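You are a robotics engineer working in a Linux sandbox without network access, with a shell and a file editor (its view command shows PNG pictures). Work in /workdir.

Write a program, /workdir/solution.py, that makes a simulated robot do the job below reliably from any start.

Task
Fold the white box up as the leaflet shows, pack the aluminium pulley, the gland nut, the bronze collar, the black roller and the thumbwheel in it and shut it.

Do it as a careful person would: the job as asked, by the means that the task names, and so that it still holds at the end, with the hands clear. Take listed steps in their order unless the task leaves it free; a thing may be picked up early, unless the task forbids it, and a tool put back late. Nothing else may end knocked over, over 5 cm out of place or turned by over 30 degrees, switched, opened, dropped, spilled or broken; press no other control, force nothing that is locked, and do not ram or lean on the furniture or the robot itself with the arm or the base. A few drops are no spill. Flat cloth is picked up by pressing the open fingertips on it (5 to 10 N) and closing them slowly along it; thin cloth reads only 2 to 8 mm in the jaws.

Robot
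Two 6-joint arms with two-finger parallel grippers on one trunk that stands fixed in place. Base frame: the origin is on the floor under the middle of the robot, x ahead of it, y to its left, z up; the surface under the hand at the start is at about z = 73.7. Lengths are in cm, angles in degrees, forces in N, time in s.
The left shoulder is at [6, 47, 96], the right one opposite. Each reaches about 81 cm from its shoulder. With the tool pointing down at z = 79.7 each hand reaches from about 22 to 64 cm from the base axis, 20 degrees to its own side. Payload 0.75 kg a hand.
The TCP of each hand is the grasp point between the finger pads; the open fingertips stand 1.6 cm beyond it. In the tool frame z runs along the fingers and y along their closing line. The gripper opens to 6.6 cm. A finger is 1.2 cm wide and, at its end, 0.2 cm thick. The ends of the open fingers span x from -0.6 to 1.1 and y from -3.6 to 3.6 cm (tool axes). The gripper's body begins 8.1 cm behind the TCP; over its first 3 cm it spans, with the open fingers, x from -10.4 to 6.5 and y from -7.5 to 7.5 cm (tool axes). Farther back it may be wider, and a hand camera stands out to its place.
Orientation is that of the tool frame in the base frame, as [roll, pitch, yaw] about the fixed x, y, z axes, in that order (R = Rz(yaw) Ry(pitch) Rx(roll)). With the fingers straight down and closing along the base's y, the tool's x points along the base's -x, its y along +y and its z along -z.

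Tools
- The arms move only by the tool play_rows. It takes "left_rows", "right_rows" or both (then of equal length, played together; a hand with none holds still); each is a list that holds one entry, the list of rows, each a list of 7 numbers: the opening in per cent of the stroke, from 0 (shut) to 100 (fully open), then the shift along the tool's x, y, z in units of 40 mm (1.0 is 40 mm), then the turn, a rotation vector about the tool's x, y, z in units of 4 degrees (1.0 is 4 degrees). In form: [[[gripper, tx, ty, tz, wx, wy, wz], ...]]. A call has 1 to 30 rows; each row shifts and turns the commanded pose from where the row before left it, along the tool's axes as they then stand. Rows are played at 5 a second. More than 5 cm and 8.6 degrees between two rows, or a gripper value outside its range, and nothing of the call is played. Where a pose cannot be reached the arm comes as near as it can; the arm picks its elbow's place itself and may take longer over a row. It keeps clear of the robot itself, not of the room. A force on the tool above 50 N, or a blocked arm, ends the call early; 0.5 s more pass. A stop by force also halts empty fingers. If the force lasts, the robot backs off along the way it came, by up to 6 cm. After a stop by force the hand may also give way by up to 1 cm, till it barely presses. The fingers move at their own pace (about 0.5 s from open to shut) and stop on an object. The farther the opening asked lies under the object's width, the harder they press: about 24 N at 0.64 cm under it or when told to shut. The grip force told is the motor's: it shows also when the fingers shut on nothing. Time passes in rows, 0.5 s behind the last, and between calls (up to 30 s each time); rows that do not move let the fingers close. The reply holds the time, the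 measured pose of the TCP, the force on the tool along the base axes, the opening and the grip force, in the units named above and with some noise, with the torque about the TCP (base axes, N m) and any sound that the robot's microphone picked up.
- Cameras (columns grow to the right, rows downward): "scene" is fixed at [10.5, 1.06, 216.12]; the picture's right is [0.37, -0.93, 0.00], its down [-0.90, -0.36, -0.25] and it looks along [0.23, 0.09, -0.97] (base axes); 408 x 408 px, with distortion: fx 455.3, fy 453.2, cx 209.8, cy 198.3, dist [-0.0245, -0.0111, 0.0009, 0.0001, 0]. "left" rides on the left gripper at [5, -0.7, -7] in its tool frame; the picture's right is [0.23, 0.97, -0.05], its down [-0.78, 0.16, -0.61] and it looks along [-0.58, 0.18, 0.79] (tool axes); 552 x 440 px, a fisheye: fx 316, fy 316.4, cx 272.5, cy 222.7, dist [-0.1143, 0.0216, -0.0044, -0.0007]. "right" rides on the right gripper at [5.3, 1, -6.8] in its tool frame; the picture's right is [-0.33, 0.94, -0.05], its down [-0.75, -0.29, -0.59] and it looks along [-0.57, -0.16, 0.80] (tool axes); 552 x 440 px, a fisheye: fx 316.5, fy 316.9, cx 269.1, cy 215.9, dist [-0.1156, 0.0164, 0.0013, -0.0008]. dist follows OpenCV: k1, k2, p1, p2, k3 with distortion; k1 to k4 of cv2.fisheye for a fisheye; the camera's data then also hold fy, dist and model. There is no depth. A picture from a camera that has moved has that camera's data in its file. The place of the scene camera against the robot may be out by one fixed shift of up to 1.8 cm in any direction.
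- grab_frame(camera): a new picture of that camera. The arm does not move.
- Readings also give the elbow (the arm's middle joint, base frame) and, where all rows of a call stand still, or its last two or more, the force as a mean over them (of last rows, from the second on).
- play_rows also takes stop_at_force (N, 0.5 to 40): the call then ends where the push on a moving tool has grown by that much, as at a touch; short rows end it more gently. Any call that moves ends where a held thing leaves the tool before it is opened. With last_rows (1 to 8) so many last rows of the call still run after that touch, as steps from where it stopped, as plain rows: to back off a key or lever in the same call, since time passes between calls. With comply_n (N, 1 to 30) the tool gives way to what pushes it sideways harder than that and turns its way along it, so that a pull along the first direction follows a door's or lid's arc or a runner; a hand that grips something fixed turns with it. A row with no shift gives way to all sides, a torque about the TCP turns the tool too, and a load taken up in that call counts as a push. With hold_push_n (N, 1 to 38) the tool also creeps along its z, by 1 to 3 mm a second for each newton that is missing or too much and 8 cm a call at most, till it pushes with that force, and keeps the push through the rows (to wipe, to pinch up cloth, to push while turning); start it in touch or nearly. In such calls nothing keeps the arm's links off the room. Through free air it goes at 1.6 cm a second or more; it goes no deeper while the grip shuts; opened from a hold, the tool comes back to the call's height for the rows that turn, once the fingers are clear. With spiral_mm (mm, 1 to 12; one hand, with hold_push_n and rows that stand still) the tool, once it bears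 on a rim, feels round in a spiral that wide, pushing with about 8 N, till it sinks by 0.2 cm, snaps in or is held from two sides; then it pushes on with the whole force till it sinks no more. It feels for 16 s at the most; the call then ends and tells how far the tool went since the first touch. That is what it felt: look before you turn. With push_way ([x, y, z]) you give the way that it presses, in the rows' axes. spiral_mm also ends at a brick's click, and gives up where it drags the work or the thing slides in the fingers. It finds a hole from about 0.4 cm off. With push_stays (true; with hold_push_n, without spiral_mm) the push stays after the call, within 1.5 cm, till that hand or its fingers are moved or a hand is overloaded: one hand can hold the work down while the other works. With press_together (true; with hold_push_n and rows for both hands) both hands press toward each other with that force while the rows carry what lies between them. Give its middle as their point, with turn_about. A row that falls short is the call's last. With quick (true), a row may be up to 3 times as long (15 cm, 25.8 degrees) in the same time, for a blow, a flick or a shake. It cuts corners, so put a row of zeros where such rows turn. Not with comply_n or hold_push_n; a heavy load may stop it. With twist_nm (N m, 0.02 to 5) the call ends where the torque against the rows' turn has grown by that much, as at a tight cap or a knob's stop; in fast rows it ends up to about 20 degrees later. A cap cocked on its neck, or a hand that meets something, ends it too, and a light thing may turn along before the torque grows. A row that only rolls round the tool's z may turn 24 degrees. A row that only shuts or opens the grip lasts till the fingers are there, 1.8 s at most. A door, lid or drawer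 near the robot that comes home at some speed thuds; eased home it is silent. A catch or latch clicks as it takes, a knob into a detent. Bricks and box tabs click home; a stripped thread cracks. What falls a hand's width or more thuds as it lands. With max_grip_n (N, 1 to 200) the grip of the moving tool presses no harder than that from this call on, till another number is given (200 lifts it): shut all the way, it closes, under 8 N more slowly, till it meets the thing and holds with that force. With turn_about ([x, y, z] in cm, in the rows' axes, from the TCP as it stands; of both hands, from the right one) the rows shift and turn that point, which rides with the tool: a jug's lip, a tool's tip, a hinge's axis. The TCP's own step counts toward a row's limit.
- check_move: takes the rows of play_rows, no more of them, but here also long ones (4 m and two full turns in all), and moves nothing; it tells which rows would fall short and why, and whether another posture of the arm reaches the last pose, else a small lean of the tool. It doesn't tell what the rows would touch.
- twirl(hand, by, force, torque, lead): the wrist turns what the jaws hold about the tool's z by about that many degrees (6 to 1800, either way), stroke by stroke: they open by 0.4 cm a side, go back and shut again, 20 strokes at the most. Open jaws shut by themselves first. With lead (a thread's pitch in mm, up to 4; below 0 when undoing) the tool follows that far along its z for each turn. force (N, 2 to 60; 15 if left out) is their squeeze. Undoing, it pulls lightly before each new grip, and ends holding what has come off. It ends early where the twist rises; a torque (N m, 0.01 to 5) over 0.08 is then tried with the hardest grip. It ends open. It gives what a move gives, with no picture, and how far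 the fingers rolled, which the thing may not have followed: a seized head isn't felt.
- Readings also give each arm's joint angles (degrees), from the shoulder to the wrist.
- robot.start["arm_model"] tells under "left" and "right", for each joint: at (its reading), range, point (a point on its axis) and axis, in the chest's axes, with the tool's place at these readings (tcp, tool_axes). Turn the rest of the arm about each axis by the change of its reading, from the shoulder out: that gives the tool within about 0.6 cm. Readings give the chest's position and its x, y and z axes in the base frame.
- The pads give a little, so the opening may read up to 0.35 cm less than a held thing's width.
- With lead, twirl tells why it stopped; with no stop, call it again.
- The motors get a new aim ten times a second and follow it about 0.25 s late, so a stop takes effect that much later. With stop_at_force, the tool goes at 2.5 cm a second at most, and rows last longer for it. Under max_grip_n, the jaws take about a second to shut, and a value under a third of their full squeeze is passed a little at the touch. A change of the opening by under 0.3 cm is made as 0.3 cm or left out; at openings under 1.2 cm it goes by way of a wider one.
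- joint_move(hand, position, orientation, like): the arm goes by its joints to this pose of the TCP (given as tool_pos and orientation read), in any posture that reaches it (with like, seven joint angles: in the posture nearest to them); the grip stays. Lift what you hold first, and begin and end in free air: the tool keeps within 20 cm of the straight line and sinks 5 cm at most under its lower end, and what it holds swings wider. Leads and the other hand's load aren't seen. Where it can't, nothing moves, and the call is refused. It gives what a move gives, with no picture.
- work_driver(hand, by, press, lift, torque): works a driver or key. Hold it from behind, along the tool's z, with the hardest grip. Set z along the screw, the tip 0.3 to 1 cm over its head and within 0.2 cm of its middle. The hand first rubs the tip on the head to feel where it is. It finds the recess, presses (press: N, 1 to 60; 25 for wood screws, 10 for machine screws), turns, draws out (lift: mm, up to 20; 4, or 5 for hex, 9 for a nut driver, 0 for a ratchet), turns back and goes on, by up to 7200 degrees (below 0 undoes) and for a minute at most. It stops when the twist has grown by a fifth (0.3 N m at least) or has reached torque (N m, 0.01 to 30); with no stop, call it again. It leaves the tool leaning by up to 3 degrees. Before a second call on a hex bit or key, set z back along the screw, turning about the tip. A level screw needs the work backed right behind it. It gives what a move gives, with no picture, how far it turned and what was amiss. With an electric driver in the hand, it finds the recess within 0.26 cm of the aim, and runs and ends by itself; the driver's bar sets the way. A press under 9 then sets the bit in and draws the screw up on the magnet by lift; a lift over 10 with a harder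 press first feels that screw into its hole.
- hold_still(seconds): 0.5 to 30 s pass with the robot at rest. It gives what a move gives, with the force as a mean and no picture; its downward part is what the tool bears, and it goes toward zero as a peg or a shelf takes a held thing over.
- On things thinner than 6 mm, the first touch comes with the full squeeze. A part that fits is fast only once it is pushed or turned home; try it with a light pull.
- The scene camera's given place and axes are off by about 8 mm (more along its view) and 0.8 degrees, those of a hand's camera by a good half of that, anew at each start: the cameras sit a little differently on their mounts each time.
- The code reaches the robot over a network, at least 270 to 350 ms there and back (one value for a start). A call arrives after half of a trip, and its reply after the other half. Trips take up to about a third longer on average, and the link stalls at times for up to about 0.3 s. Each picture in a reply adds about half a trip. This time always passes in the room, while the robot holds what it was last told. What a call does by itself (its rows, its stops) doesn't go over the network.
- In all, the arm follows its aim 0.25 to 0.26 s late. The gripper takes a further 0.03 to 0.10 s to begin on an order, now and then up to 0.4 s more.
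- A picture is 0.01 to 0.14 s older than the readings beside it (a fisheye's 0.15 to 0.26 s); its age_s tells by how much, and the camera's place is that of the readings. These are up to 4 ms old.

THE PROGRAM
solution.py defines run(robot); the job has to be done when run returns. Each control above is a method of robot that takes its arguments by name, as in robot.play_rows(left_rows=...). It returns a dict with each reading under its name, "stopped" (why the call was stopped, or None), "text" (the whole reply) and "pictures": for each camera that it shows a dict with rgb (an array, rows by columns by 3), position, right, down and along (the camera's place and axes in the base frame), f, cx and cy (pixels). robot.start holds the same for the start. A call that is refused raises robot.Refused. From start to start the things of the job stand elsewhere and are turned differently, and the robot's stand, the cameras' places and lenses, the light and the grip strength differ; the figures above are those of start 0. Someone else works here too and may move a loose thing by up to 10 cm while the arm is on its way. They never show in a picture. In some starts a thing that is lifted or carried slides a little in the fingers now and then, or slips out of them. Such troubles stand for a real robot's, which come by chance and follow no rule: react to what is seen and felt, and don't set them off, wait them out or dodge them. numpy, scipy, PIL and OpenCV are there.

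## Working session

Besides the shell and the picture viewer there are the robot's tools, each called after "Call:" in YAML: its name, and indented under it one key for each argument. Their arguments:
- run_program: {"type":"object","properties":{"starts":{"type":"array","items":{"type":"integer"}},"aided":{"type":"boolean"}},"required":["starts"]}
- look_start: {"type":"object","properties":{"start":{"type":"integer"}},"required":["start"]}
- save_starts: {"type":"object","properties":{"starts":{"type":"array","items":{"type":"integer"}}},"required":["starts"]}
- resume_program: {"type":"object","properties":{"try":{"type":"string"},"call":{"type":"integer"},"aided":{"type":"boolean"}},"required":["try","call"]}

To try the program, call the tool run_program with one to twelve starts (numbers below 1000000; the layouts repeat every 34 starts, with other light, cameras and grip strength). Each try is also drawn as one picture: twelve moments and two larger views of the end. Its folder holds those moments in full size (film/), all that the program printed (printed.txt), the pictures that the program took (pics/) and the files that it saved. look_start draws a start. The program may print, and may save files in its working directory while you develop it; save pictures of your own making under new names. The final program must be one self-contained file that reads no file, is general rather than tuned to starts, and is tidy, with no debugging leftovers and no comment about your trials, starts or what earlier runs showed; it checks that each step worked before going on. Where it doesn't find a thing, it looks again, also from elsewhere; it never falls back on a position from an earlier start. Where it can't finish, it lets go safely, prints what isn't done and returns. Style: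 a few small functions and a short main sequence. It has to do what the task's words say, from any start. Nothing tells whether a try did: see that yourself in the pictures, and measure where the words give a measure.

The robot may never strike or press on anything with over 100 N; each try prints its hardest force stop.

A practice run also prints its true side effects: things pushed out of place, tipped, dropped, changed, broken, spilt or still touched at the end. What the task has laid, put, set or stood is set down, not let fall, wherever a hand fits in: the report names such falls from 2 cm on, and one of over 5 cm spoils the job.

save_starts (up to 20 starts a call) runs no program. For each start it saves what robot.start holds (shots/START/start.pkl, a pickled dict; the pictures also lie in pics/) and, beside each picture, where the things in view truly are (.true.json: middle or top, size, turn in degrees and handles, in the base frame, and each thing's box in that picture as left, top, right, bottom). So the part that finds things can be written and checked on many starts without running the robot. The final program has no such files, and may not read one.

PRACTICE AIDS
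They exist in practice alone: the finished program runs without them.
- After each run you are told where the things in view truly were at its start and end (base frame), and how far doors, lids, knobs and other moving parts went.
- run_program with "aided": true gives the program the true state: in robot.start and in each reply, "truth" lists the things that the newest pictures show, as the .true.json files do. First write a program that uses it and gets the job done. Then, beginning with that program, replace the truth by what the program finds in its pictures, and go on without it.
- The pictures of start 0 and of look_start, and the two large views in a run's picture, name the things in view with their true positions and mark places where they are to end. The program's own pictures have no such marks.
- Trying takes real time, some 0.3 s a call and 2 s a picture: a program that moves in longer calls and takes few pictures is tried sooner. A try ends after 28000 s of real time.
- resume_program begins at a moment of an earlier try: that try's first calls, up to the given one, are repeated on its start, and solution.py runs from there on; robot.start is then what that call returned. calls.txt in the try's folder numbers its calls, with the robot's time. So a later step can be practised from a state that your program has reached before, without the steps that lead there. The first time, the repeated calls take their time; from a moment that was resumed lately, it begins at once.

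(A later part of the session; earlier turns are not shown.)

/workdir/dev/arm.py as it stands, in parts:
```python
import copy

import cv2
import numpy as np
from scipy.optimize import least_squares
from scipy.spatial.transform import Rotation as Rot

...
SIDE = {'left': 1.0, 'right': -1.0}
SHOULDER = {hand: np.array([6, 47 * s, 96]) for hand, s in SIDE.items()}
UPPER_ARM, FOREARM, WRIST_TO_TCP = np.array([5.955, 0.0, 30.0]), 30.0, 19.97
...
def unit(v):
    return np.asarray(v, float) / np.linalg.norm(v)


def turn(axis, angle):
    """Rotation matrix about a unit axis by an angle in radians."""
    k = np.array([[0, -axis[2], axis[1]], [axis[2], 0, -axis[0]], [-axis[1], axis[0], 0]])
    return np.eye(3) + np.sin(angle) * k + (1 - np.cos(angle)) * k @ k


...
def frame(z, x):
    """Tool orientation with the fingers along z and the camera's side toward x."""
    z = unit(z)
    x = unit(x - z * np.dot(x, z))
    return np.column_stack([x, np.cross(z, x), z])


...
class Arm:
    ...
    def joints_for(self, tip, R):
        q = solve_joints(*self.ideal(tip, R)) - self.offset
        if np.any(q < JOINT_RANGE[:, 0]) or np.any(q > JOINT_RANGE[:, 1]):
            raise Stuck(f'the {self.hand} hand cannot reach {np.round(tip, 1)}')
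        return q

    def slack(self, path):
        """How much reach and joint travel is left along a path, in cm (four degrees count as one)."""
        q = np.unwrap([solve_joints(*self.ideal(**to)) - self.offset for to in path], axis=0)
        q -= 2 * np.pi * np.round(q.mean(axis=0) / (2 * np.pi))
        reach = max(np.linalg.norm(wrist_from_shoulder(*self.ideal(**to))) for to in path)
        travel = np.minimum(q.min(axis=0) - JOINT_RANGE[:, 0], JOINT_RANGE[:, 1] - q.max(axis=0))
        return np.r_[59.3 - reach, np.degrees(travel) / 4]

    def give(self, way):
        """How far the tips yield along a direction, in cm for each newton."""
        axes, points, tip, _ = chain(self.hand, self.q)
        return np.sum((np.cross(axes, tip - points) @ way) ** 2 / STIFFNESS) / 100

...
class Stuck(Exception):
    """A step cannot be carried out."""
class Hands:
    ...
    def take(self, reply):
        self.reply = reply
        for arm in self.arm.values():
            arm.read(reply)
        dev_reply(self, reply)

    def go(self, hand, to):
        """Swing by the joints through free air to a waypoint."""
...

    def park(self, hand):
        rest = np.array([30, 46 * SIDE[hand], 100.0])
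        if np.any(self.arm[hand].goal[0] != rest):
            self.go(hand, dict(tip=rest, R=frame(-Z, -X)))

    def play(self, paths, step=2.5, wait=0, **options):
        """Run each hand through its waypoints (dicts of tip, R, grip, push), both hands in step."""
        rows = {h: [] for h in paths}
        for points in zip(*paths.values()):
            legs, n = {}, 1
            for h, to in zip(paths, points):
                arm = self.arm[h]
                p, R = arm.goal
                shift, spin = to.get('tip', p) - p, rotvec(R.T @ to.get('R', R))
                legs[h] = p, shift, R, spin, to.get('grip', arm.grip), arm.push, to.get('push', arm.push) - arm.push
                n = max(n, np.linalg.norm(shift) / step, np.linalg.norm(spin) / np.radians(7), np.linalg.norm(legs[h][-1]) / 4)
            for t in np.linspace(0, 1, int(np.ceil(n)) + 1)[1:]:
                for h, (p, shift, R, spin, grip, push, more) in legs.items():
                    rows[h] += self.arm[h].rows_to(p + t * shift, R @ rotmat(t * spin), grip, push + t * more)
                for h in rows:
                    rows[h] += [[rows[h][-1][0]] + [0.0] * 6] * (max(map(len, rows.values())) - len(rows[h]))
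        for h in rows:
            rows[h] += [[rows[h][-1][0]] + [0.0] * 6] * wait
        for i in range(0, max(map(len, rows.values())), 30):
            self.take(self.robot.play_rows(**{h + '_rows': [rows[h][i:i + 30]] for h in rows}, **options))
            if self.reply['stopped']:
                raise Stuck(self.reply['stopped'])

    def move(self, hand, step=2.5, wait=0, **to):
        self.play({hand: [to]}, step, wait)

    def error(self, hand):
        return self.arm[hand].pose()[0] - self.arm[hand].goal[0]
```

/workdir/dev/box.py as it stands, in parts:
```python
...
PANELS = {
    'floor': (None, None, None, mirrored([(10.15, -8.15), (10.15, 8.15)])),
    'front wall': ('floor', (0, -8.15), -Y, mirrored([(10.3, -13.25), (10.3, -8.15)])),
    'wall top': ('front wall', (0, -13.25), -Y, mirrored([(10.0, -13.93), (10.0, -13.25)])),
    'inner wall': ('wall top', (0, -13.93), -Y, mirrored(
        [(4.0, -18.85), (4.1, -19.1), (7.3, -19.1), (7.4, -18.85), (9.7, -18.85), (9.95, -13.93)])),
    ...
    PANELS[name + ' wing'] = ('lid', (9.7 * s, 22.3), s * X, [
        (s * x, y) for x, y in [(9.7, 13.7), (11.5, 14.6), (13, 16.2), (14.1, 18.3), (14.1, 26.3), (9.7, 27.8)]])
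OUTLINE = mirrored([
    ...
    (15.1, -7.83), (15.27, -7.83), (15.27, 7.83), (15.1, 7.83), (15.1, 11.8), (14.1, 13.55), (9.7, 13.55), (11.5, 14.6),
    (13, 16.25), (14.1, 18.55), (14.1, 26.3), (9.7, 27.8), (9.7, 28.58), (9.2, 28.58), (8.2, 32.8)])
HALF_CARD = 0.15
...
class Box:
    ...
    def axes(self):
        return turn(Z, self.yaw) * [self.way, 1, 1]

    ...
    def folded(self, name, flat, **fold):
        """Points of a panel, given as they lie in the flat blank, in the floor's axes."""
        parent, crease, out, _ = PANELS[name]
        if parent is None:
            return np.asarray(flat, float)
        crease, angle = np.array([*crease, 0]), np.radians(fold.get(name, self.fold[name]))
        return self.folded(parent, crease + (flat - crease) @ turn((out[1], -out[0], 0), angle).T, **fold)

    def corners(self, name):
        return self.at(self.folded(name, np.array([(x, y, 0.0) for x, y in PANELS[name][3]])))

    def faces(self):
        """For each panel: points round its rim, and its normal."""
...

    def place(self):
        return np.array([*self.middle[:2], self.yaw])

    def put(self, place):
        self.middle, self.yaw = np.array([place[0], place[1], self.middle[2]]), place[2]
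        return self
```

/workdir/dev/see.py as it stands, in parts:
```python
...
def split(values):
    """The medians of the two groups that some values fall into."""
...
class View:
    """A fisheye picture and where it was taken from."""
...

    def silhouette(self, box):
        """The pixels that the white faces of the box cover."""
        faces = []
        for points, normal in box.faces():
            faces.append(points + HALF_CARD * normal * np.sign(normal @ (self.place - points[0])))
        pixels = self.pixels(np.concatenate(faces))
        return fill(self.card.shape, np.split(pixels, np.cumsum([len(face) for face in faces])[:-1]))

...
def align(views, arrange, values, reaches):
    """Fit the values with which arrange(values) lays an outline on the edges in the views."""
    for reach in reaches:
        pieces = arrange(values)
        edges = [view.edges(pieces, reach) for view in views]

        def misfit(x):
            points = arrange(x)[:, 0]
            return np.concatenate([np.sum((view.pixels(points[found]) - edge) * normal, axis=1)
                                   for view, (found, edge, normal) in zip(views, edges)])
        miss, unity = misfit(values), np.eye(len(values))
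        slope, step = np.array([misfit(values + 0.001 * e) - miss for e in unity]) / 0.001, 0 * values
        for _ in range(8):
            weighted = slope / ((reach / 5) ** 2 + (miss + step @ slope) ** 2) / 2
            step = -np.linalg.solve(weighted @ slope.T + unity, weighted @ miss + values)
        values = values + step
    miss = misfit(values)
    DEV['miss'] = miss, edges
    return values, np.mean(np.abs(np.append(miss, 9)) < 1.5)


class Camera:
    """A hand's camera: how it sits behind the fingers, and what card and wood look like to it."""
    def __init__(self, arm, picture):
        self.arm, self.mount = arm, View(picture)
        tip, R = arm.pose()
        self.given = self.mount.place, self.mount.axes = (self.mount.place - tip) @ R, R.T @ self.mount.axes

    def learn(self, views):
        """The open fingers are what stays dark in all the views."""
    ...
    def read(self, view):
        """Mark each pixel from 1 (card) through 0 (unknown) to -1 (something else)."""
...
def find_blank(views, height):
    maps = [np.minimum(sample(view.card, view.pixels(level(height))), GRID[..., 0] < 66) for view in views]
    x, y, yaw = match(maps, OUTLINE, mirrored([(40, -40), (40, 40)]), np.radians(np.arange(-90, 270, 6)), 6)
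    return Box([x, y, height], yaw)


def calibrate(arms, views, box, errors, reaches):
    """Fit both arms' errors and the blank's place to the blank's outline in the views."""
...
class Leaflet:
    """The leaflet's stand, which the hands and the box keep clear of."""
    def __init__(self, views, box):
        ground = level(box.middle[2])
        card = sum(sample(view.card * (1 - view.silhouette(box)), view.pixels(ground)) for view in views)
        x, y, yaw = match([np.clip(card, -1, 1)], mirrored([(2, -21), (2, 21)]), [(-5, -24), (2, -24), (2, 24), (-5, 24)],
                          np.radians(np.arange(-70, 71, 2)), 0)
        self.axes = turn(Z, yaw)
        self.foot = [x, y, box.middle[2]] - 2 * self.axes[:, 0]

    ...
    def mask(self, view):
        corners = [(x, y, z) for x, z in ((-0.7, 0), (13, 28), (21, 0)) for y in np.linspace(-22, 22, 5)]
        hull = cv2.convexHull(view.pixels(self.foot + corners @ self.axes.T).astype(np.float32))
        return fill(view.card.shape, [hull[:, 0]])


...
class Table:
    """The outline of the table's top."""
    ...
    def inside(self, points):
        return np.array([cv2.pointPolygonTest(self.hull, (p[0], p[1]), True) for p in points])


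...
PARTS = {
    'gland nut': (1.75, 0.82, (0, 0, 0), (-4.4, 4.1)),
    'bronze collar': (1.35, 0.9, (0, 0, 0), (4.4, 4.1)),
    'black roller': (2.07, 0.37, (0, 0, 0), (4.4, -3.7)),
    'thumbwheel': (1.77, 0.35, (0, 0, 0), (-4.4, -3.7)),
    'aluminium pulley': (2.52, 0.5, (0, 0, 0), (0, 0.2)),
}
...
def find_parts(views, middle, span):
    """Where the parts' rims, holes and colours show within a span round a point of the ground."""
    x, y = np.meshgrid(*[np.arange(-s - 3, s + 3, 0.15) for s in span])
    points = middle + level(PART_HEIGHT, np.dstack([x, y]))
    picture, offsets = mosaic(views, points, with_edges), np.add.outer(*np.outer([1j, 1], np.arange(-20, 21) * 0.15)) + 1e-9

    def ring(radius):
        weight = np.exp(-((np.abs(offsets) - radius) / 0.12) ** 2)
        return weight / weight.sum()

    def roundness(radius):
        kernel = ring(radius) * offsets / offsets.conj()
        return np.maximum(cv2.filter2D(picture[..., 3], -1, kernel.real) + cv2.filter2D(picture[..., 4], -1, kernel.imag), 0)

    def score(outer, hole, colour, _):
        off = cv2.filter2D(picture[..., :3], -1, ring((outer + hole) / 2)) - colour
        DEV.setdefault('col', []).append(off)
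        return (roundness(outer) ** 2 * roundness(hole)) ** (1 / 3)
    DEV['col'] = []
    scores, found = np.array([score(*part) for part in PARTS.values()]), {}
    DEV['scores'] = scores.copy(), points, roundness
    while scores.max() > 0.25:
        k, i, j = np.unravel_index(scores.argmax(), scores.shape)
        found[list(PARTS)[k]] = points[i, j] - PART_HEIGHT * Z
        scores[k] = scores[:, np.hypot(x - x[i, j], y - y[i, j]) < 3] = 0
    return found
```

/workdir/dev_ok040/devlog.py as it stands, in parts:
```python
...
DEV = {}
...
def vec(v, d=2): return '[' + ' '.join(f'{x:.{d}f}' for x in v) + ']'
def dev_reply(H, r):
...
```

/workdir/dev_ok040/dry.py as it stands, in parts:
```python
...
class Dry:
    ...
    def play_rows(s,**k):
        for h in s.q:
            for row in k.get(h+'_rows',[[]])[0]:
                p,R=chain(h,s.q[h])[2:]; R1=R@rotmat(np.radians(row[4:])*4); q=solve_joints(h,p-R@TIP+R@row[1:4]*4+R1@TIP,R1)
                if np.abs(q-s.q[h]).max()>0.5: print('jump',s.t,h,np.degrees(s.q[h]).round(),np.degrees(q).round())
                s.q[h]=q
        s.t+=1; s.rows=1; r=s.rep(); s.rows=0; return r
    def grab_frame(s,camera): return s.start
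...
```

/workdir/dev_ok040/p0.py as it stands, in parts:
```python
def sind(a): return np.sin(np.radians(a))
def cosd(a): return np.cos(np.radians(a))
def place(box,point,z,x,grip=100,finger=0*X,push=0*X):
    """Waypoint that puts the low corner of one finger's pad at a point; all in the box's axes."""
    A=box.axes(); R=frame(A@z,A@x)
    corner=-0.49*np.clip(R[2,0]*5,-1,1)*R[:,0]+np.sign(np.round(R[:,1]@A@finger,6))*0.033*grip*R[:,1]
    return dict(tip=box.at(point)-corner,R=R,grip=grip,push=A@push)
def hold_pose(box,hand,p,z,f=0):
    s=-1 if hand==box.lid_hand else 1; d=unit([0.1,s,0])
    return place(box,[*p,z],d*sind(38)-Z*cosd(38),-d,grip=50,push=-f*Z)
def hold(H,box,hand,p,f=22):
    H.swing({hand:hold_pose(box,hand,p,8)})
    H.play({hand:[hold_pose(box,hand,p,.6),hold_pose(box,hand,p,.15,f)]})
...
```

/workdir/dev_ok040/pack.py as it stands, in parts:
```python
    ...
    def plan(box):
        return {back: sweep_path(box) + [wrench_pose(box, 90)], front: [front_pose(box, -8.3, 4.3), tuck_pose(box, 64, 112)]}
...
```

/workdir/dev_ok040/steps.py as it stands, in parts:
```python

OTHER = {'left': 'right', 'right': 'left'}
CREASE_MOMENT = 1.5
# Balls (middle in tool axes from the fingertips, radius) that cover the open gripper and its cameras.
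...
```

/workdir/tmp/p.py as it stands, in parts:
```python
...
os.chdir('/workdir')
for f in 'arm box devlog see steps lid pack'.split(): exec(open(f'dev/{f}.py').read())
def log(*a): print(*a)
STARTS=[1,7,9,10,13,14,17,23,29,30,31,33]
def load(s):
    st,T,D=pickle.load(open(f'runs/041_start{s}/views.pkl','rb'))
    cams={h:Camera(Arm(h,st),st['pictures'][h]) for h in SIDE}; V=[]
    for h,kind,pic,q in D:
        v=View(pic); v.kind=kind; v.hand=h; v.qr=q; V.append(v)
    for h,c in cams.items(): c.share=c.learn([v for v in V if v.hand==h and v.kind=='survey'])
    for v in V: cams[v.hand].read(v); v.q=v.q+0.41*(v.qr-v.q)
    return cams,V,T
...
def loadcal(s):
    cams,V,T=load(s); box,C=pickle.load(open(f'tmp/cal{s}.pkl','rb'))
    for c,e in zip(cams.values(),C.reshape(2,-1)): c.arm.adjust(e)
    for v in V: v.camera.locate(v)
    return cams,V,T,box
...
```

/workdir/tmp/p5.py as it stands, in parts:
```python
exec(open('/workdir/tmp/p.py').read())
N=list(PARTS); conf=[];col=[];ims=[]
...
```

```bash
cd /workdir && mkdir -p src && cp dev/arm.py src/1arm.py && cp dev/box.py src/2box.py && cp dev/see.py src/3see.py && python - <<'EOF'
s=open('src/1arm.py').read()
s=s.replace("import copy\n","import copy\nfrom collections import namedtuple\n")
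s=s.replace("SHOULDER = {","OTHER = {'left': 'right', 'right': 'left'}\nSHOULDER = {")
s=s.replace('''def turn(axis''','''def sind(a):
    return np.sin(np.radians(a))


def cosd(a):
    return np.cos(np.radians(a))


def turn(axis''')
s=s.replace("        dev_reply(self, reply)\n","        dev_reply(self, reply)  # dev\n")
a=s.index("    def park(self"); b=s.index("    def play(self")
s=s[:a]+'''    def park(self, hand):
        rest = np.array([28, 44 * SIDE[hand], 104.0])
        if np.any(self.arm[hand].goal[0] != rest):
            self.go(hand, dict(tip=rest, R=frame(-Z, -X)))

'''+s[b:]
s+='''
    def follow(self, hand, path, step=1.5):
        """Play a path. A waypoint may name a pause in seconds; shut fingers have to hold something then."""
        ends = sorted({i + 1 for i, to in enumerate(path) if 'pause' in to} | {len(path)})
        for start, end in zip([0] + ends, ends):
            last = path[end - 1]
            self.play({hand: path[start:end]}, step, wait=round(5 * last.get('pause', 0)))
            if 'pause' in last and last['grip'] == 0 and self.arm[hand].width < 0.1:
                raise Stuck(f'the {hand} hand holds nothing')

    def run_path(self, hand, path, step=2.5):
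        self.go(hand, path[0])
        self.follow(hand, path, step)

    def let_go(self, *which):
        tips = {hand: self.arm[hand].pose()[0] for hand in which}
        self.play({hand: [dict(push=0 * Z, tip=tip), dict(tip=tip + 10 * Z)] for hand, tip in tips.items()})

    def retreat(self):
        """Open both hands where they are, draw them back and park them."""
        for hand, arm in sorted(self.arm.items(), key=lambda item: -item[1].push[2]):
            tip, R = arm.pose()
            if tip[2] < 100:
                self.take(self.robot.play_rows(**{hand + '_rows': [[[100] + [0] * 6] * 3]}))
                arm.grip = 100
                self.go(hand, dict(tip=tip - 5 * R[:, 2] + 4 * Z + 2 * unit(SHOULDER[hand] - tip), R=R))
            self.park(hand)
'''
open('src/1arm.py','w').write(s)

s=open('src/2box.py').read()
s=s.replace('''    def corners(self, name):
        return self.at(self.folded(name, np.array([(x, y, 0.0) for x, y in PANELS[name][3]])))

''','')
s=s.replace('''    def place(self):''','''    def points(self):
        return np.concatenate([points for points, _ in self.faces()])

    def place(self):''')
a=s.index("    def put(self")
s=s[:a]+'''    def moved(self, place, fold=()):
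        """The same box at another place (x, y, yaw), with some folds changed."""
        box = copy.copy(self)
        box.middle, box.yaw, box.fold = np.array([*place[:2], self.middle[2]]), place[2], self.fold | dict(fold)
        return box
'''
s=s.replace("(13, 16.2), (14.1, 18.3)","(13, 16.25), (14.1, 18.55)")
open('src/2box.py','w').write(s)

s=open('src/3see.py').read()
s=s.replace('''    def silhouette(self, box):
        """The pixels that the white faces of the box cover."""
        faces = []
        for points, normal in box.faces():
            faces.append(points + HALF_CARD * normal * np.sign(normal @ (self.place - points[0])))
''','''    def silhouette(self, faces):
        """The pixels that the white faces of the box cover."""
        faces = [points + HALF_CARD * normal * np.sign(normal @ (self.place - points[0])) for points, normal in faces]
''').replace("view.silhouette(box))","view.silhouette(box.faces()))")
s=s.replace('''(self.mount.place - tip) @ R, R.T @ self.mount.axes
''','''(self.mount.place - tip) @ R, R.T @ self.mount.axes
        self.aim = unit(self.mount.axes @ [0, -sind(40), cosd(40)] - 1.5 * unit(self.mount.place))
''')
for n,c in (('1.75, 0.82','0, 0, -0.3'),('1.35, 0.9','0, -0.25, -0.35'),('2.07, 0.37','-0.8, -0.6, -0.3'),('1.77, 0.35','0, -1, -0.9'),('2.52, 0.5','0, 0.2, 0.45')):
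    s=s.replace(f'({n}, (0, 0, 0)',f'({n}, ({c})')
s=s.replace('''        DEV.setdefault('col', []).append(off)
        return (roundness(outer) ** 2 * roundness(hole)) ** (1 / 3)
    DEV['col'] = []
''','''        return np.cbrt(roundness(outer) ** 2 * roundness(hole)) / (1 + 2 * off.var(axis=2) + 0.3 * off.mean(axis=2) ** 2)
''').replace("scores.copy(), points, roundness\n","scores.copy(), points, roundness  # dev\n").replace("    DEV['miss'] = miss, edges\n","    DEV['miss'] = miss, edges  # dev\n")
s=s.replace("while scores.max() > 0.25","while scores.max() > 0.22")
s+='''

def track(views, leaflet, box, loose, doubtful=()):
    """The box moved, and its loose panels turned, till its silhouettes cover the most card and the least else."""
    cards = [view.card * (1 - leaflet.mask(view)) for view in views]
    names = list(dict.fromkeys([*doubtful, *loose]))
    place, angles = box.place(), np.array([box.fold[name] for name in names])

    def posed(x):
        return box.moved(place + x[:3] * [1, 1, 0.06], zip(names, angles + 8 * x[3:]))

    @functools.cache
    def score(*x):
        faces = list(posed(np.array(x)).faces())
        return sum(card[view.silhouette(faces) > 0].sum() for view, card in zip(views, cards)) - 10 * np.abs(x).sum()

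    def best(x, way, steps):
        return max((x + step * way for step in [0, *steps]), key=lambda x: score(*x))
    ways = list(np.eye(3 + len(names)))
    ways += [ways[3 + names.index(PANELS[name][0])] - 1.25 * way for name, way in zip(names, ways[3:]) if PANELS[name][0] in names]
    x = 0 * ways[0]
    for step in [2] * 3 + [1, 1, 0.5, 0.5, 0.25, 0.25, 0.25, 0.125, 0.125, 0.0625, 0.0625]:
        for i, way in enumerate(ways):
            if step == 2 and 3 <= i < 3 + len(doubtful):
                x = best(x, way, (np.arange(-48, 113, 16) - angles[i - 3]) / 8 - x[i])
            x = best(x, way, [-step, step] if step < 2 else [-4, -2, 2, 4])
    return posed(x)
'''
open('src/3see.py','w').write(s)
s=open('src/1arm.py').read().replace("import copy\n","import copy\nimport functools\n"); open('src/1arm.py','w').write(s)
EOF
cat > src/4job.py <<'EOF'


# Balls (middle in tool axes from the fingertips, radius) that cover the open gripper and its cameras.
HAND = np.array([(x, s * y, z, r) for x, y, z, r in [(0, 3.4, -0.5, 0.5), (-0.1, 3.8, -2, 0.9), (-0.3, 4.2, -4, 1.3),
                                                     (-0.5, 5.2, -8, 2.2), (0, 5.4, -11.2, 2.2)] for s in (1, -1)]
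                + [(4.8, 0, -9.2, 1.8), (-8, 0, -11.8, 3), (-4, 0, -13.5, 3), (0, 0, -15, 4), (0, 0, -21.5, 4.5)])
# First views of the table: the fingertips' x and y, and how far the fingers lean ahead and inward.
SURVEY = [(28, 46, -3, 0), (42, 44, 15, 0), (40, 18, 28, 10), (33, 15, 6, 12), (29, 14, -8, 8)]


def balls(path):
    return np.concatenate([to['tip'] + HAND[:, :3] @ to['R'].T for to in path]), np.tile(HAND[:, 3], len(path))


def gap(these, those):
    """The least distance between two sets of balls."""
    return (cdist(these[0], those[0]) - np.reshape(these[1], (-1, 1)) - those[1]).min()


def leaning(way, tilt):
    return way * sind(tilt) - Z * cosd(tilt)


def outward(hand, point):
    return unit((point - SHOULDER[hand]) * [1, 1, 0])


class Job:
    """The hands, and what their cameras have found of the box, the parts, the table and the leaflet."""

    def __init__(self, robot):
        self.robot, self.hands = robot, Hands(robot)
        self.camera = {hand: Camera(arm, self.picture(hand)) for hand, arm in self.hands.arm.items()}

    def picture(self, hand):
        return self.robot.grab_frame(camera=hand)['pictures'][hand]

    def snap(self, hand, to):
        self.hands.go(hand, to)
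        self.hands.open(hand)
        return View(self.picture(hand))

    def room(self, paths):
        """What the hands' paths have left, in cm, from the arms' limits, the leaflet, the robot's stand and each other."""
        left, covers = [], [balls(path) for path in paths.values()]
        for (hand, path), (points, radii) in zip(paths.items(), covers):
            stand = ((points - [17.8, 0, 84]) @ np.array([X, unit([0.15, 0, 1])]).T).max(axis=1)
            left += [*self.hands.arm[hand].slack(path), (self.leaflet.gap(points) - radii).min(), (stand - radii).min()]
        return np.array(left + [gap(*covers)] if len(covers) == 2 else left)

    def survey_views(self):
        views = {}
        for hand, s in SIDE.items():
            self.hands.park(OTHER[hand])
            views[hand] = [self.snap(hand, dict(tip=np.array([x, s * y, 106.0]), R=frame([sind(ahead), -s * sind(inward), -1], -X)))
                           for x, y, ahead, inward in SURVEY]
            self.hands.park(hand)
        return views

    def close_poses(self, hand, count=6):
        """Poses that look at the blank from close by, with the arm's joints as different as they can be."""
        chance, arm, camera, poses = np.random.default_rng(0), self.hands.arm[hand], self.camera[hand], []
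        for x, y, swing, tilt, roll in chance.uniform([-4, -5, -1, 5, -2.3], [4, 18, 1, 55, 2.3], (500, 5)):
            target = self.box.at([x, y, 0])
            way = turn(Z, swing) @ outward(hand, target)
            R = frame(leaning(way, tilt), -way) @ turn(Z, roll)
            to = dict(tip=target - R @ (28 * camera.aim + camera.mount.place), R=R)
            if to['tip'][2] > target[2] + 11 and self.room({hand: [to]}).min() > 3 and self.leaflet.gap(to['tip'][None]) > 18:
                poses.append((arm.joints_for(**to), to))
        chosen = poses[:1]
        while len(chosen) < min(count, len(poses)):
            chosen.append(max(poses, key=lambda pose: min(np.linalg.norm(pose[0] - q) for q, _ in chosen)))
        return [to for _, to in sorted(chosen, key=lambda pose: pose[0][5])]

    def study(self, views):
        for hand, own in views.items():
            if self.camera[hand].learn(own) < 0.7:
                raise Stuck(f'the {hand} camera does not show its fingers')
        return [self.camera[hand].read(view) for hand, own in views.items() for view in own]

    def survey(self):
        """Find everything on the table, and calibrate the arms against the flat blank."""
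        taken, arms = self.survey_views(), self.hands.arm.values()
        views = self.study(taken)
        self.box = find_blank(views, 74)
        errors, share = calibrate(arms, views, self.box, np.zeros(22), (40, 30, 20, 12, 6, 3))
        if share < 0.8:
            raise Stuck('the flat box is not to be seen')
        self.leaflet = Leaflet(views, self.box)
        for hand in SIDE:
            taken[hand] = taken[hand] + [self.snap(hand, to) for to in self.close_poses(hand)]
            self.hands.park(hand)
        calibrate(arms, self.study(taken), self.box, errors, (30, 15, 8, 4, 3, 3))
        self.leaflet, self.table = Leaflet(views, self.box), Table(views, self.box)
        self.ground = self.box.middle[2] - HALF_CARD
        self.parts = find_parts(views, [48, 0, self.ground], (30, 62))

    def lookout(self, hand, target, height):
        """The steepest view of a point from a height for which the hand has room."""
        camera, (tip, R) = self.camera[hand], self.hands.arm[OTHER[hand]].goal
        others = balls([dict(tip=tip, R=R)]), (self.box.points(), 0)

        def pose(tilt):
            R = frame(leaning(outward(hand, target), tilt), -X)
            sight = R @ camera.aim
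            return dict(tip=target + sight * height / sight[2] - R @ camera.mount.place, R=R)
        return max(map(pose, range(0, 50, 5)),
                   key=lambda to: min(2, *self.room({hand: [to]}), *[gap(balls([to]), other) - 4 for other in others]))

    def view_of(self, hand, target, height=38):
        return self.camera[hand].read(self.snap(hand, self.lookout(hand, target, height)))

    def look(self, doubtful=()):
        """Find the box again with both hands' cameras."""
        views = []
        for hand in SIDE:
            self.hands.park(OTHER[hand])
            views.append(self.view_of(hand, self.box.at([0, 12 if hand == self.box.lid_hand else -2, 0])))
            self.hands.park(hand)
        loose = [name for name in ('near side', 'far side', 'back wall', 'lid') if self.box.fold[name]]
        self.box = track(views, self.leaflet, self.box, loose, doubtful)

    def glance(self, hand):
        """Find the box again while the other hand holds it."""
        before = self.box.middle
        self.box = track([self.view_of(hand, self.box.at([0, 10 if hand == self.box.lid_hand else -2, 0]))], self.leaflet, self.box, [])
        if np.linalg.norm(self.box.middle - before) > 1.5:
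            raise Stuck('the box has moved')


def best_place(job, box, plan):
    """The nearest place for the box at which it and the paths of plan(box) have room, and how much they have."""
    shape = (box.points() - box.middle) @ box.axes()

    def room(place):
        trial = box.moved(place)
        points = trial.at(shape)
        return np.r_[job.room(plan(trial)), job.leaflet.gap(points).min(), points[:, 0].min() - 12,
                     job.table.inside(trial.at([[-4, -6, 0], [-4, 8, 0]]))]

    def settle(first):
        def cramp(d):
            left = room(here + d * scale)
            return np.r_[np.minimum(left - 2.2, 0), 3 * np.minimum(left - 0.8, 0), 0.04 * d]
        place = here + least_squares(cramp, first, ftol=0.01, x_scale=5).x * scale
        return place, room(place).min()
    here, scale = box.place(), np.array([1, 1, 0.05])
    best = here, room(here).min()
    for first in ([0, 0, 0], [0, -10, 6], [0, 10, -6], [0, -10, -6], [0, 10, 6]):
        if best[1] < 0.9:
            found = settle(first)
            best = found if found[1] > best[1] + 0.3 else best
    DEV['room'] = room(best[0])  # dev
    return best


def toward_box(box, hand):
    return -Y if hand == box.lid_hand else Y


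def waypoint(box, point, z, x, grip=100, finger=0 * X, push=0 * X):
    """Puts the lowest corner of the fingertips, or of the pad on the side `finger`, at a point of the box."""
    A = box.axes()
    R = frame(A @ z, A @ x)
    corner = -0.49 * np.clip(R[2, 0] * 5, -1, 1) * R[:, 0] + np.sign(R[:, 1] @ A @ finger) * 0.033 * grip * R[:, 1]
    return dict(tip=box.at(point) - corner, R=R, grip=grip, push=A @ push)


def hold_path(box, hand, spot, force=30):
    """Down from above until the fingertips press on a spot of the blank; steeper and wider between upright walls."""
    walled = box.fold['front wall'] > 45 and spot[1] < 8
    distance = np.linalg.norm((box.at([*spot, 0]) - SHOULDER[hand])[:2])
    way, tilt = toward_box(box, hand), min(20 if walled else 38, np.interp(distance, [35, 62], [0, 38]))
    return [waypoint(box, [*spot, z], leaning(way, tilt), -way, grip=100 if walled else 50, push=-f * Z)
            for z, f in ((10, 0), (0.7, 0), (HALF_CARD, force))]


def slide_box(job, place):
    """Press on the floor, and on the lid while that lies flat, and draw the box over the table."""
    hands, box = job.hands, job.box
    spots = {box.front_hand: (0, -2.5)} | ({} if box.fold['lid'] + box.fold['back wall'] > 8 else {box.lid_hand: (0, 22)})
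    for hand, spot in spots.items():
        hands.run_path(hand, hold_path(box, hand, spot, 8))
    ways = {hand: [hold_path(box.moved(p), hand, spot, 8)[-1] for p in np.linspace(box.place(), place, 8)]
            for hand, spot in spots.items()}
    hands.play(ways, step=1)
    hands.play({hand: [dict(tip=ways[hand][-1]['tip'] - hands.error(hand) * [1, 1, 0])] for hand in spots}, step=0.3)
    job.box = box.moved(place)
    hands.let_go(*spots)
EOF
cat > src/5fold.py <<'EOF'


CREASE_MOMENT = 1.5


def at_rest(angle):
    """Where a crease comes to rest after it was folded this far."""
    return max(0.0, 0.59 * (angle - 11.5))


def against_holder(job, hand, path):
    """One hand follows a path while the other pushes back; the box goes where the holding hand goes."""
    holder = job.hands.arm[OTHER[hand]]
    before = holder.pose()[0]
    job.hands.play({hand: path, holder.hand: [dict(push=holder.push * Z - to['push'] * [0.8, 0.8, 0]) for to in path]})
    job.box.middle[:2] += (holder.pose()[0] - before)[:2]


class Arc:
    """The way of one fingertip round a crease that lies on the table."""

    def __init__(self, box, hand, name, along, reach, lean, tilt=0, depth=1.1, moment=None):
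        self.box, self.hand, self.reach, self.lean, self.tilt, self.depth = box, hand, reach, lean, tilt, depth
        _, crease, self.out, outline = PANELS[name]
        self.side = toward_box(box, hand) if self.out[0] else X
        self.hinge = np.array([*crease, 0]) + along * np.abs(self.side)
        self.moment = moment or CREASE_MOMENT * np.ptp(np.array(outline) @ self.side[:2])

    def radial(self, angle):
        return self.out * cosd(angle) + Z * sind(angle)

    def at(self, angle, beyond=0.0, up=0.0, push=0 * Z):
        z = -cosd(self.tilt) * self.radial(90 - self.lean) + sind(self.tilt) * self.side
        point = self.hinge + (self.reach + beyond) * self.radial(angle) + up * Z
        return waypoint(self.box, point, z, -self.side, finger=self.out, push=push)

    def behind(self, angle, force=0.0):
        """The fingertip on the panel's outer face, pushing it round."""
        return self.at(angle, np.interp(angle, [0, 50], [-0.3 - 0.2 * self.depth, -self.depth]), push=force * self.radial(angle + 90))

    def outline(self, angle):
        return [self.at(0, 1, 10), self.at(0, 1.3)] + [self.behind(a) for a in np.linspace(0, angle, 4)[1:]]


def lift_edge(job, arc, force, top):
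    """Press a pad against a flat panel's edge and carry the edge up until the crease has taken a set."""
    out, lift = arc.out, 0.8 * arc.moment / arc.reach
    against_holder(job, arc.hand, [
        arc.at(0, 0.9, 3), arc.at(0, 0.9, 0.3), arc.at(0, 0.8, -0.12, -4 * Z),
        arc.at(0, 0.3, -0.12, -4 * Z - 2 * out), arc.at(0, 0, -0.12, -4 * Z - force * out)])
    against_holder(job, arc.hand, [
        arc.at(a, 0, -0.1, lift * min(a / 10, 1) * arc.radial(a + 90) - force * arc.radial(a))
        for a in np.linspace(0, top, 10)] + [arc.at(top, 0.2), arc.at(top, 1.3), arc.at(top / 2, 1.3)])


def push_round(job, hand, pose, angles, force):
    """Follow pose(angle, force) through the angles, adding force wherever the fingertip lags."""
    arm, most = job.hands.arm[hand], 2 * force + 12
    for i, (a, b) in enumerate(zip(angles + angles[-1:] * 4, angles[1:] + angles[-1:] * 4)):
        against_holder(job, hand, [pose(t, force) for t in np.linspace(a, b, int((b - a) / 8) + 2)[1:]])
        way = pose(b, 1)['push']
        lag = (pose(b, 0)['tip'] - arm.pose()[0]) @ way
        if i >= len(angles) - 2 and lag < 0.3:
            break
        force = np.clip(force + 0.9 * lag / arm.give(way), 0, most)
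    return force


def fold_over(job, arc, angle):
    """Get under a raised edge and fold the panel over by an angle."""
    low, rest = 15 / arc.reach, at_rest(angle)
    job.hands.play({arc.hand: [arc.at(low, 1.3), arc.behind(low)]})
    angles = [*np.linspace(low, 0.85 * angle, 5), angle]
    force = push_round(job, arc.hand, arc.behind, angles, arc.moment / (arc.reach - arc.depth))
    back = rest - 60 / arc.reach
    against_holder(job, arc.hand, [arc.behind(a, force * max(0, a - rest) / (angle - rest))
                                   for a in np.linspace(angle, back, 9)] + [arc.at(back, 1.5), arc.at(back, 1.5, 4)])


def side_arc(box, name):
    return Arc(box, box.front_hand, name, along=-3, reach=5.12, lean=12, tilt=32 if name == 'far side' else 16)


def side_path(box, name):
    return side_arc(box, name).outline(162)


def raise_side(job, name, attempt):
    arc = side_arc(job.box, name)
    if job.box.fold[name] < 12:
        lift_edge(job, arc, 18 + 2.5 * attempt, 42)
    fold_over(job, arc, 162)


def on_panel(box, name, point, z, x, grip, fold):
    """A waypoint, given in the flat blank's axes, that rides on a panel."""
    p, z, x = box.at(box.folded(name, np.array(point) + np.array([0 * X, z, x]), **fold))
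    return dict(tip=p, R=frame(z - p, x - p), grip=grip, push=0 * Z)


def roll_path(at, first, top, rest, pause):
    """Shut the fingers on a panel, roll it round its crease, keep it there a while and let it go at rest."""
    path = [at(first, 0) | dict(pause=0.6)] + [at(a, 0) for a in np.linspace(first, top, 12)[1:]]
    path += [at(top, 0) | dict(pause=pause)] + [at(a, 0) for a in np.linspace(top, rest, 6)[1:]]
    return path + [at(rest, 50) | dict(pause=0.4), at(rest, 50, 6.5)]


def ear_path(box, name):
    side, (x, _), out, _ = PANELS[name]
    s, now = np.sign(x), box.fold[name]

    def at(angle, grip, up=0.0):
        return on_panel(box, name, (13.5 + up) * s * X + 11.6 * out, -s * X, s * out, grip, {name: angle, side: 88.5})
    first = max(now, 0)
    bent = first + 0.6 * (now - first)
    take = [to | dict(R=at(first, 0)['R']) for to in (at(bent, 100, 7), at(bent, 100), at((bent + first) / 2, 60))]
    return take + roll_path(at, first, 163, 86, 0)


def front_arcs(box):
    return Arc(box, box.front_hand, 'wall top', 0, 5.6, 20), Arc(box, box.front_hand, 'front wall', 0, 10.4, 35, depth=2.8)


def roll_pose(box, angle, force, grip=100):
    """The inner finger on the inner wall, which stands at an angle to the table."""
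    front = np.interp(angle, [20, 122, 140, 170, 230, 270], [0, 88, 90, 88, 88, 90])
    way = angle + np.interp(angle, [60, 120, 150, 180, 230], [-10, -10, 10, 10, 0])
    fold = {'front wall': front, 'wall top': min(0.85 * (angle - front), 90)}
    fold['inner wall'] = angle - sum(fold.values())
    spot = np.interp(angle, [120, 170, 230, 270], [-16.7, -17.5, -17.5, -18.4])
    point, lean = box.folded('inner wall', np.array([0, spot, -0.2]), **fold), np.interp(angle, [110, 200], [35, 0])
    return waypoint(box, point, leaning(Y, lean), -X, grip, finger=Y, push=force * (Y * sind(way) + Z * cosd(way)))


def front_path(box, _):
    top, wall = front_arcs(box)
    return top.outline(50) + wall.outline(90) + [roll_pose(box, a, 0) for a in (45, 120, 180, 270)]


def close_front(job, name, attempt):
    """Stand the front wall up, roll the inner wall over the ears and squeeze the two till the tabs are in their slots."""
    hands, box, hand = job.hands, job.box, job.box.front_hand
    top, wall = front_arcs(box)
    if box.fold[name] < 25:
        lift_edge(job, top, 18 + 2 * attempt, 50)
        fold_over(job, wall, 90)
    first, away = roll_pose(box, 45, 0), box.axes() @ -Y
    hands.play({hand: [dict(first, tip=first['tip'] + 3.5 * away + 8 * Z), dict(first, tip=first['tip'] + 3.5 * away), first]})
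    push_round(job, hand, functools.partial(roll_pose, box), [45, 120], 4)
    force = push_round(job, hand, functools.partial(roll_pose, box), [120, 150, 180, 205, 230], 6)
    against_holder(job, hand, [roll_pose(box, a, force * f, g) for a, f, g in np.linspace([230, 1, 75], [255, 0.5, 45], 6)])
    hands.play({hand: [roll_pose(box, 270, 0, 15) | dict(grip=g) for g in (45, 30, 15, 0)]}, wait=4)
    for force in (8, 16, 24, 0):
        if hands.arm[hand].width > 1.2 or force == 0:
            against_holder(job, hand, [roll_pose(box, 270, force, 15) | dict(grip=0)])
    hands.move(hand, grip=60, wait=3)
    hands.let_go(hand)


def flap_pose(box, wall, lid, flap, grip=0, back=0.0, inside=0.0):
    return on_panel(box, 'flap', [0, 30.4 + back, inside], -Y, -X, grip, {'back wall': wall, 'lid': lid, 'flap': flap})


def lid_arc(box):
    return Arc(box, box.lid_hand, 'lid', 0, 19.54, 25, depth=2.4, moment=8)


def lid_path(box, _):
    """Get under the raised edge, lift the lid, take it by the flap and pull the back wall up with it."""
    arc = lid_arc(box)
    path = [arc.at(0, 1, 10), arc.at(2, 1.3)] + [arc.behind(a) for a in np.linspace(2, 65, 9)]
    path += [flap_pose(box, 0, 65, 0, g, inside=0.031 * g) for g in (100, 80, 60, 40, 20)]
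    path += [flap_pose(box, 0, 65, 0) | dict(pause=0.6)]
    up = [flap_pose(box, b, np.interp(b, [0, 70], [65, 16]), 0) for b in np.linspace(0, 86, 9)]
    path += [to | dict(push=-7 * to['R'][:, 2]) for to in up]
    path += [path[-1] | dict(pause=4)] + [flap_pose(box, b, 18, 0) for b in (70, 54)]
    return path + [flap_pose(box, 54, 18, 0, 70) | dict(pause=0.6), flap_pose(box, 54, 18, 0, 70, 6)]


def raise_lid(job, name, attempt):
    if job.box.fold['back wall'] + job.box.fold['lid'] < 6:
        lift_edge(job, lid_arc(job.box), 9 + 1.5 * attempt, 35)
    job.hands.follow(job.box.lid_hand, lid_path(job.box, name)[1:])


def wing_path(box, name):
    out, now = PANELS[name][2], max(box.fold[name], 0)

    def at(angle, grip, up=0.0):
        return on_panel(box, name, 13 * out + (25.3 + up) * Y, -Y * cosd(27) - out * sind(27), -out, grip, {name: angle})
    wide = 100 if now < 45 else 60
    return [at(now, wide, 6), at(now, wide)] + roll_path(at, now, 158, 88, 5)


def flap_path(box, name):
    """The lid is dipped toward the end of the roll, to give the wrist room."""
    wall, lid, now, rest = box.fold['back wall'], box.fold['lid'], max(box.fold[name], 0), 73

    def at(angle, grip, back=0.0):
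        return flap_pose(box, np.interp(angle, [rest, 130], [wall, 10]), np.interp(angle, [rest, 130], [lid, 8]), angle, grip, back)
    return [at(now, 100, 7), at(now, 100)] + roll_path(at, now, 130, rest, 6)


def wrench_pose(box, lid, force=0.0):
    """The lower finger on the back wall, the upper one on the lid, which is folded by an angle."""
    low = np.array([0, 8.3, 4.0])
    way, out = -Y * sind(lid) + Z * cosd(lid), Y * cosd(lid) + Z * sind(lid)
    start = np.array([0, 8.15, 5.11]) + 0.15 * out - low
    across = unit(start + way * (np.sqrt(6.6 ** 2 - (start @ out) ** 2) - start @ way))
    return waypoint(box, low + 3.3 * across, np.cross(X, across), -X, push=-force * out)


def front_pose(box, y, z, force=0.0):
    """The leading corners of both fingertips at a place before the box."""
    return waypoint(box, [0, y - 0.49, z - 0.85], leaning(Y, 60), -Y, push=force * Y)


def tuck_pose(box, lid, flap, force=0.0):
    _, y, z = box.folded('flap', np.array([0, 30.8, -0.15]), **{'back wall': 90, 'lid': lid, 'flap': flap})
    return front_pose(box, y, z, force)


def stop_path(box, _):
    return [front_pose(box, -12, 12), front_pose(box, -11, 4.3), front_pose(box, -8.3, 4.3)]


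def sweep_path(box, _):
    """In under the lid from behind, which stands it and the back wall up, and on round the lid's crease."""
    path = [waypoint(box, [0, y, z], -Y * cosd(a) - Z * sind(a), -X, g) for y, z, a, g in
            ((33, 18, 25, 0), (33, 7.5, 12, 0), (20, 8, 12, 0), (14, 8.5, 16, 0), (11, 8, 20, 40), (9.5, 7, 22, 100))]
    return path + [wrench_pose(box, 35, 3), wrench_pose(box, 90)]


def shut_lid(job, name, _):
    hands, box = job.hands, job.box
    back, front = box.lid_hand, box.front_hand
    hands.follow(back, sweep_path(box, name)[:-1])
    force = push_round(job, back, functools.partial(wrench_pose, box), [35, 50, 64], 4)
    hands.play({front: [front_pose(box, -12, 4.3), front_pose(box, -12, 9), tuck_pose(box, 64, 50)]})
    for lid, flap, push in ((64, 75, 0), (64, 95, 3), (64, 112, 6), (71, 106, 5), (78, 99, 4), (78, 99, 4)):
        hands.play({back: [wrench_pose(box, lid, force)], front: [tuck_pose(box, lid, flap, push)]}, step=0.5)
    hands.play({back: [wrench_pose(box, 83, force + 2)]})
    hands.play({front: [front_pose(box, -11, 7)]})
    hands.play({back: [wrench_pose(box, 90, force), wrench_pose(box, 90, 10)]}, wait=20)
    hands.let_go(back)


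# A step of the leaflet. The hand at the lid's end (or else the front's) goes to the start of path(box, panel) and does
# work(job, panel, attempt), or just follows the path, while the other one has followed hold(box, hand). The folds should
# come to rest as in result; the step is done when those of its panels add up to least.
Step = namedtuple('Step', 'panels at_lid hold path work result least')


def pressing(x, y):
    return functools.partial(hold_path, spot=(x, y))


FRONT = ('front wall', 'wall top', 'inner wall')
FOLDS = [
    *[Step([f'{end} side'], False, pressing(x, -2.5), side_path, raise_side,
           {f'{end} side': 90, f'{end} front ear': -40, f'{end} back ear': -40}, 80) for end, x in (('far', -5), ('near', 5))],
    *[Step([ear], 'back' in ear, pressing(0, -16 if 'back' in ear else 16), ear_path, None, {ear: 82}, 55)
      for ear in ('near front ear', 'near back ear', 'far back ear', 'far front ear')],
    Step(FRONT, False, pressing(0, 4), front_path, close_front, dict.fromkeys(FRONT, 90), 240),
    Step(['back wall', 'lid'], True, pressing(0, -2.5), lid_path, raise_lid, {'back wall': 30, 'lid': 20}, 30),
    *[Step([wing], True, pressing(0, -2.5), wing_path, None, {wing: 90}, 78) for wing in ('far wing', 'near wing')],
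    Step(['flap'], True, pressing(0, -2.5), flap_path, None, {'flap': 75}, 55),
]
SHUT = Step(['back wall', 'lid'], True, stop_path, sweep_path, shut_lid, {'back wall': 89, 'lid': 92}, 172)


def worker(step, box):
    return box.lid_hand if step.at_lid else box.front_hand


def step_paths(step, box):
    hand = worker(step, box)
    return {hand: step.path(box, step.panels[0]), OTHER[hand]: step.hold(box, OTHER[hand])[1:]}
EOF
python - <<'EOF'
s=open('/workdir/src/1arm.py').read()
s=s.replace("from scipy.spatial.transform","from scipy.spatial.distance import cdist\nfrom scipy.spatial.transform")
s=s.replace("""                self.take(self.robot.play_rows(**{hand + '_rows': [[[100] + [0] * 6] * 3]}))
                arm.grip = 100
""","""                self.open(hand)
""")
s=s.replace('''    def let_go(self''','''    def open(self, hand):
        """Open the fingers and let the arm come to rest."""
        self.arm[hand].grip = 100
        self.take(self.robot.play_rows(**{hand + '_rows': [[[100] + [0] * 6] * 3]}))

    def let_go(self''')
open('/workdir/src/1arm.py','w').write(s)
s=open('/workdir/tmp/p.py').read()
s=s.replace("for f in 'arm box devlog see steps lid pack'.split(): exec(open(f'dev/{f}.py').read())","for f in sorted(glob.glob('src/[1-9]*.py'))+['dev/devlog.py']: exec(compile(open(f).read(),f,'exec'))")
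s+='''
def fake(s):
    name=f'tmp/lay{s}.pkl'
    if not os.path.exists(name):
        cams,V,T,box=loadcal(s); S=[v for v in V if v.kind=='survey']; g=box.middle[2]-.15
        pickle.dump(dict(box=box,leaflet=Leaflet(S,box),table=Table(S,box),ground=g,parts=find_parts(S,[48,0,g],(30,62))),open(name,'wb'))
    job=Job.__new__(Job); job.__dict__.update(pickle.load(open(name,'rb')))
    class R: start=pickle.load(open(f'shots/{s}/start.pkl','rb'))
    job.hands=Hands(R); job.camera={h:Camera(a,R.start['pictures'][h]) for h,a in job.hands.arm.items()}
    return job
LIM=[a+b for a in('w:','h:') for b in 'reach q1 q2 q3 q4 q5 q6 leaf stand'.split()]+['hands','boxleaf','boxstand','tab','tab']
'''
open('/workdir/tmp/p.py','w').write(s)
EOF
cat > tmp/p6.py <<'EOF'
exec(open('/workdir/tmp/p.py').read())
for s in map(int,sys.argv[1:]) if sys.argv[1:] else STARTS:
    job=fake(s); box=job.box; t=time.time(); o=[]
    for step in FOLDS+[SHUT]:
        place,room=best_place(job,box,functools.partial(step_paths,step))
        o.append(''.join(w[0] for w in step.panels[0].split())+(vec(place*[1,1,57.3],0) if np.any(place!=box.place()) else '')+(f' {room:.1f}!'+','.join(LIM[i] for i in np.argsort(DEV['room'])[:3] if DEV['room'][i]<.9) if room<.8 else ''))
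        box=box.moved(place,step.result)
    print(s,vec(job.box.place()*[1,1,57.3],0),f'{time.time()-t:.0f}s',' | '.join(o))
EOF
python tmp/p6.py
```

```text
1 [33 -4 -14] 1s fs 0.1!hands | ns[42 -1 6] 0.2!hands | nfe | nbe | fbe[39 2 12] | ffe[35 -2 4] | fw[39 -8 2] | bw[33 1 3] | fw[35 1 -4] | nw[38 -6 4] | f[37 -3 -4] -0.2!hands | bw
7 [46 -8 20] 2s fs[39 -10 1] 0.3!hands | ns[41 -5 14] 0.2!hands | nfe | nbe[42 -5 9] | fbe[38 -1 17] | ffe[35 -4 11] | fw[38 -8 10] | bw[33 1 4] | fw[34 1 -5] | nw[39 -4 6] | f -0.2!hands,w:q5,w:reach | bw
9 [41 -12 39] 2s fs[34 -12 14] 0.3!hands | ns[39 -7 29] 0.2!hands | nfe | nbe[41 -6 8] | fbe[37 -2 18] | ffe[35 -4 14] | fw[38 -9 13] | bw[33 0 9] | fw[34 -1 19] | nw[44 -3 10] | f[42 -0 5] -0.2!hands | bw
10 [44 2 -0] 1s fs[43 -6 -16] 0.3!hands | ns[43 1 5] 0.2!hands | nfe | nbe | fbe[40 3 10] | ffe[36 -1 1] | fw[39 -7 -1] | bw[34 1 -1] | fw[36 -1 -3] | nw[44 -4 10] | f[42 -0 4] -0.2!hands | bw
13 [45 -10 39] 2s fs[35 -12 16] 0.3!hands,tab | ns[39 -8 29] 0.2!hands | nfe | nbe[41 -7 7] | fbe[37 -2 18] | ffe[35 -3 13] | fw[38 -8 11] | bw[35 2 -8] | fw[35 -0 -4] | nw[44 -4 10] | f[42 -0 4] -0.2!hands | bw
14 [44 -3 174] 2s fs[42 6 192] 0.3!hands | ns[43 1 175] 0.2!hands | nfe | nbe | fbe[39 -2 168] | ffe[38 4 180] | fw | bw[38 -5 195] | fw[38 -3 181] | nw[39 1 173] | f -0.2!hands | bw
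17 [36 -4 -17] 1s fs 0.1!hands | ns[43 2 2] 0.2!hands | nfe | nbe | fbe[40 4 7] | ffe[36 -1 -2] | fw[40 -7 -5] | bw[34 2 -4] | fw[36 -0 -3] | nw[43 -7 8] | f[40 -2 2] -0.2!hands | bw
23 [38 -11 44] 2s fs[34 -12 14] 0.3!hands | ns[39 -7 29] 0.2!hands | nfe | nbe[41 -7 8] | fbe[37 -2 18] | ffe[35 -4 14] | fw[38 -9 13] | bw[33 0 9] | fw[34 -1 19] | nw[44 -4 10] | f[42 -1 4] -0.2!hands | bw
29 [33 -18 -11] 1s fs[32 -13 -10] 0.3!hands | ns[41 -4 15] 0.2!hands | nfe | nbe[42 -4 9] | fbe[38 -0 16] | ffe[35 -3 11] | fw[38 -8 10] | bw[33 1 10] | fw[34 -1 19] | nw[43 -3 10] | f[42 0 3] -0.2!hands | bw
30 [36 -4 1] 2s fs 0.0!boxleaf,hands | ns[40 -2 18] 0.2!hands | nfe | nbe[40 -8 10] 0.8!boxleaf,w:q6 | fbe[36 -3 19] | ffe[35 -4 15] | fw[38 -9 14] | bw[33 0 10] | fw[34 -1 19] | nw[44 -4 10] | f[42 -0 4] -0.2!hands | bw
31 [46 -14 205] 2s fs[45 4 200] 0.3!hands | ns[43 -2 181] 0.2!hands | nfe | nbe | fbe[40 -5 175] | ffe[36 0 184] | fw[40 6 187] | bw[36 -3 187] | fw[36 -1 183] | nw[39 7 175] | f[38 3 183] -0.2!hands | bw
33 [36 -4 -14] 2s fs 0.2!hands | ns[43 0 5] 0.2!hands | nfe | nbe | fbe[40 3 11] | ffe[36 -2 2] | fw[39 -7 -0] | bw[34 1 1] | fw[35 0 -4] | nw[44 -3 10] | f[42 0 3] -0.2!hands | bw
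```

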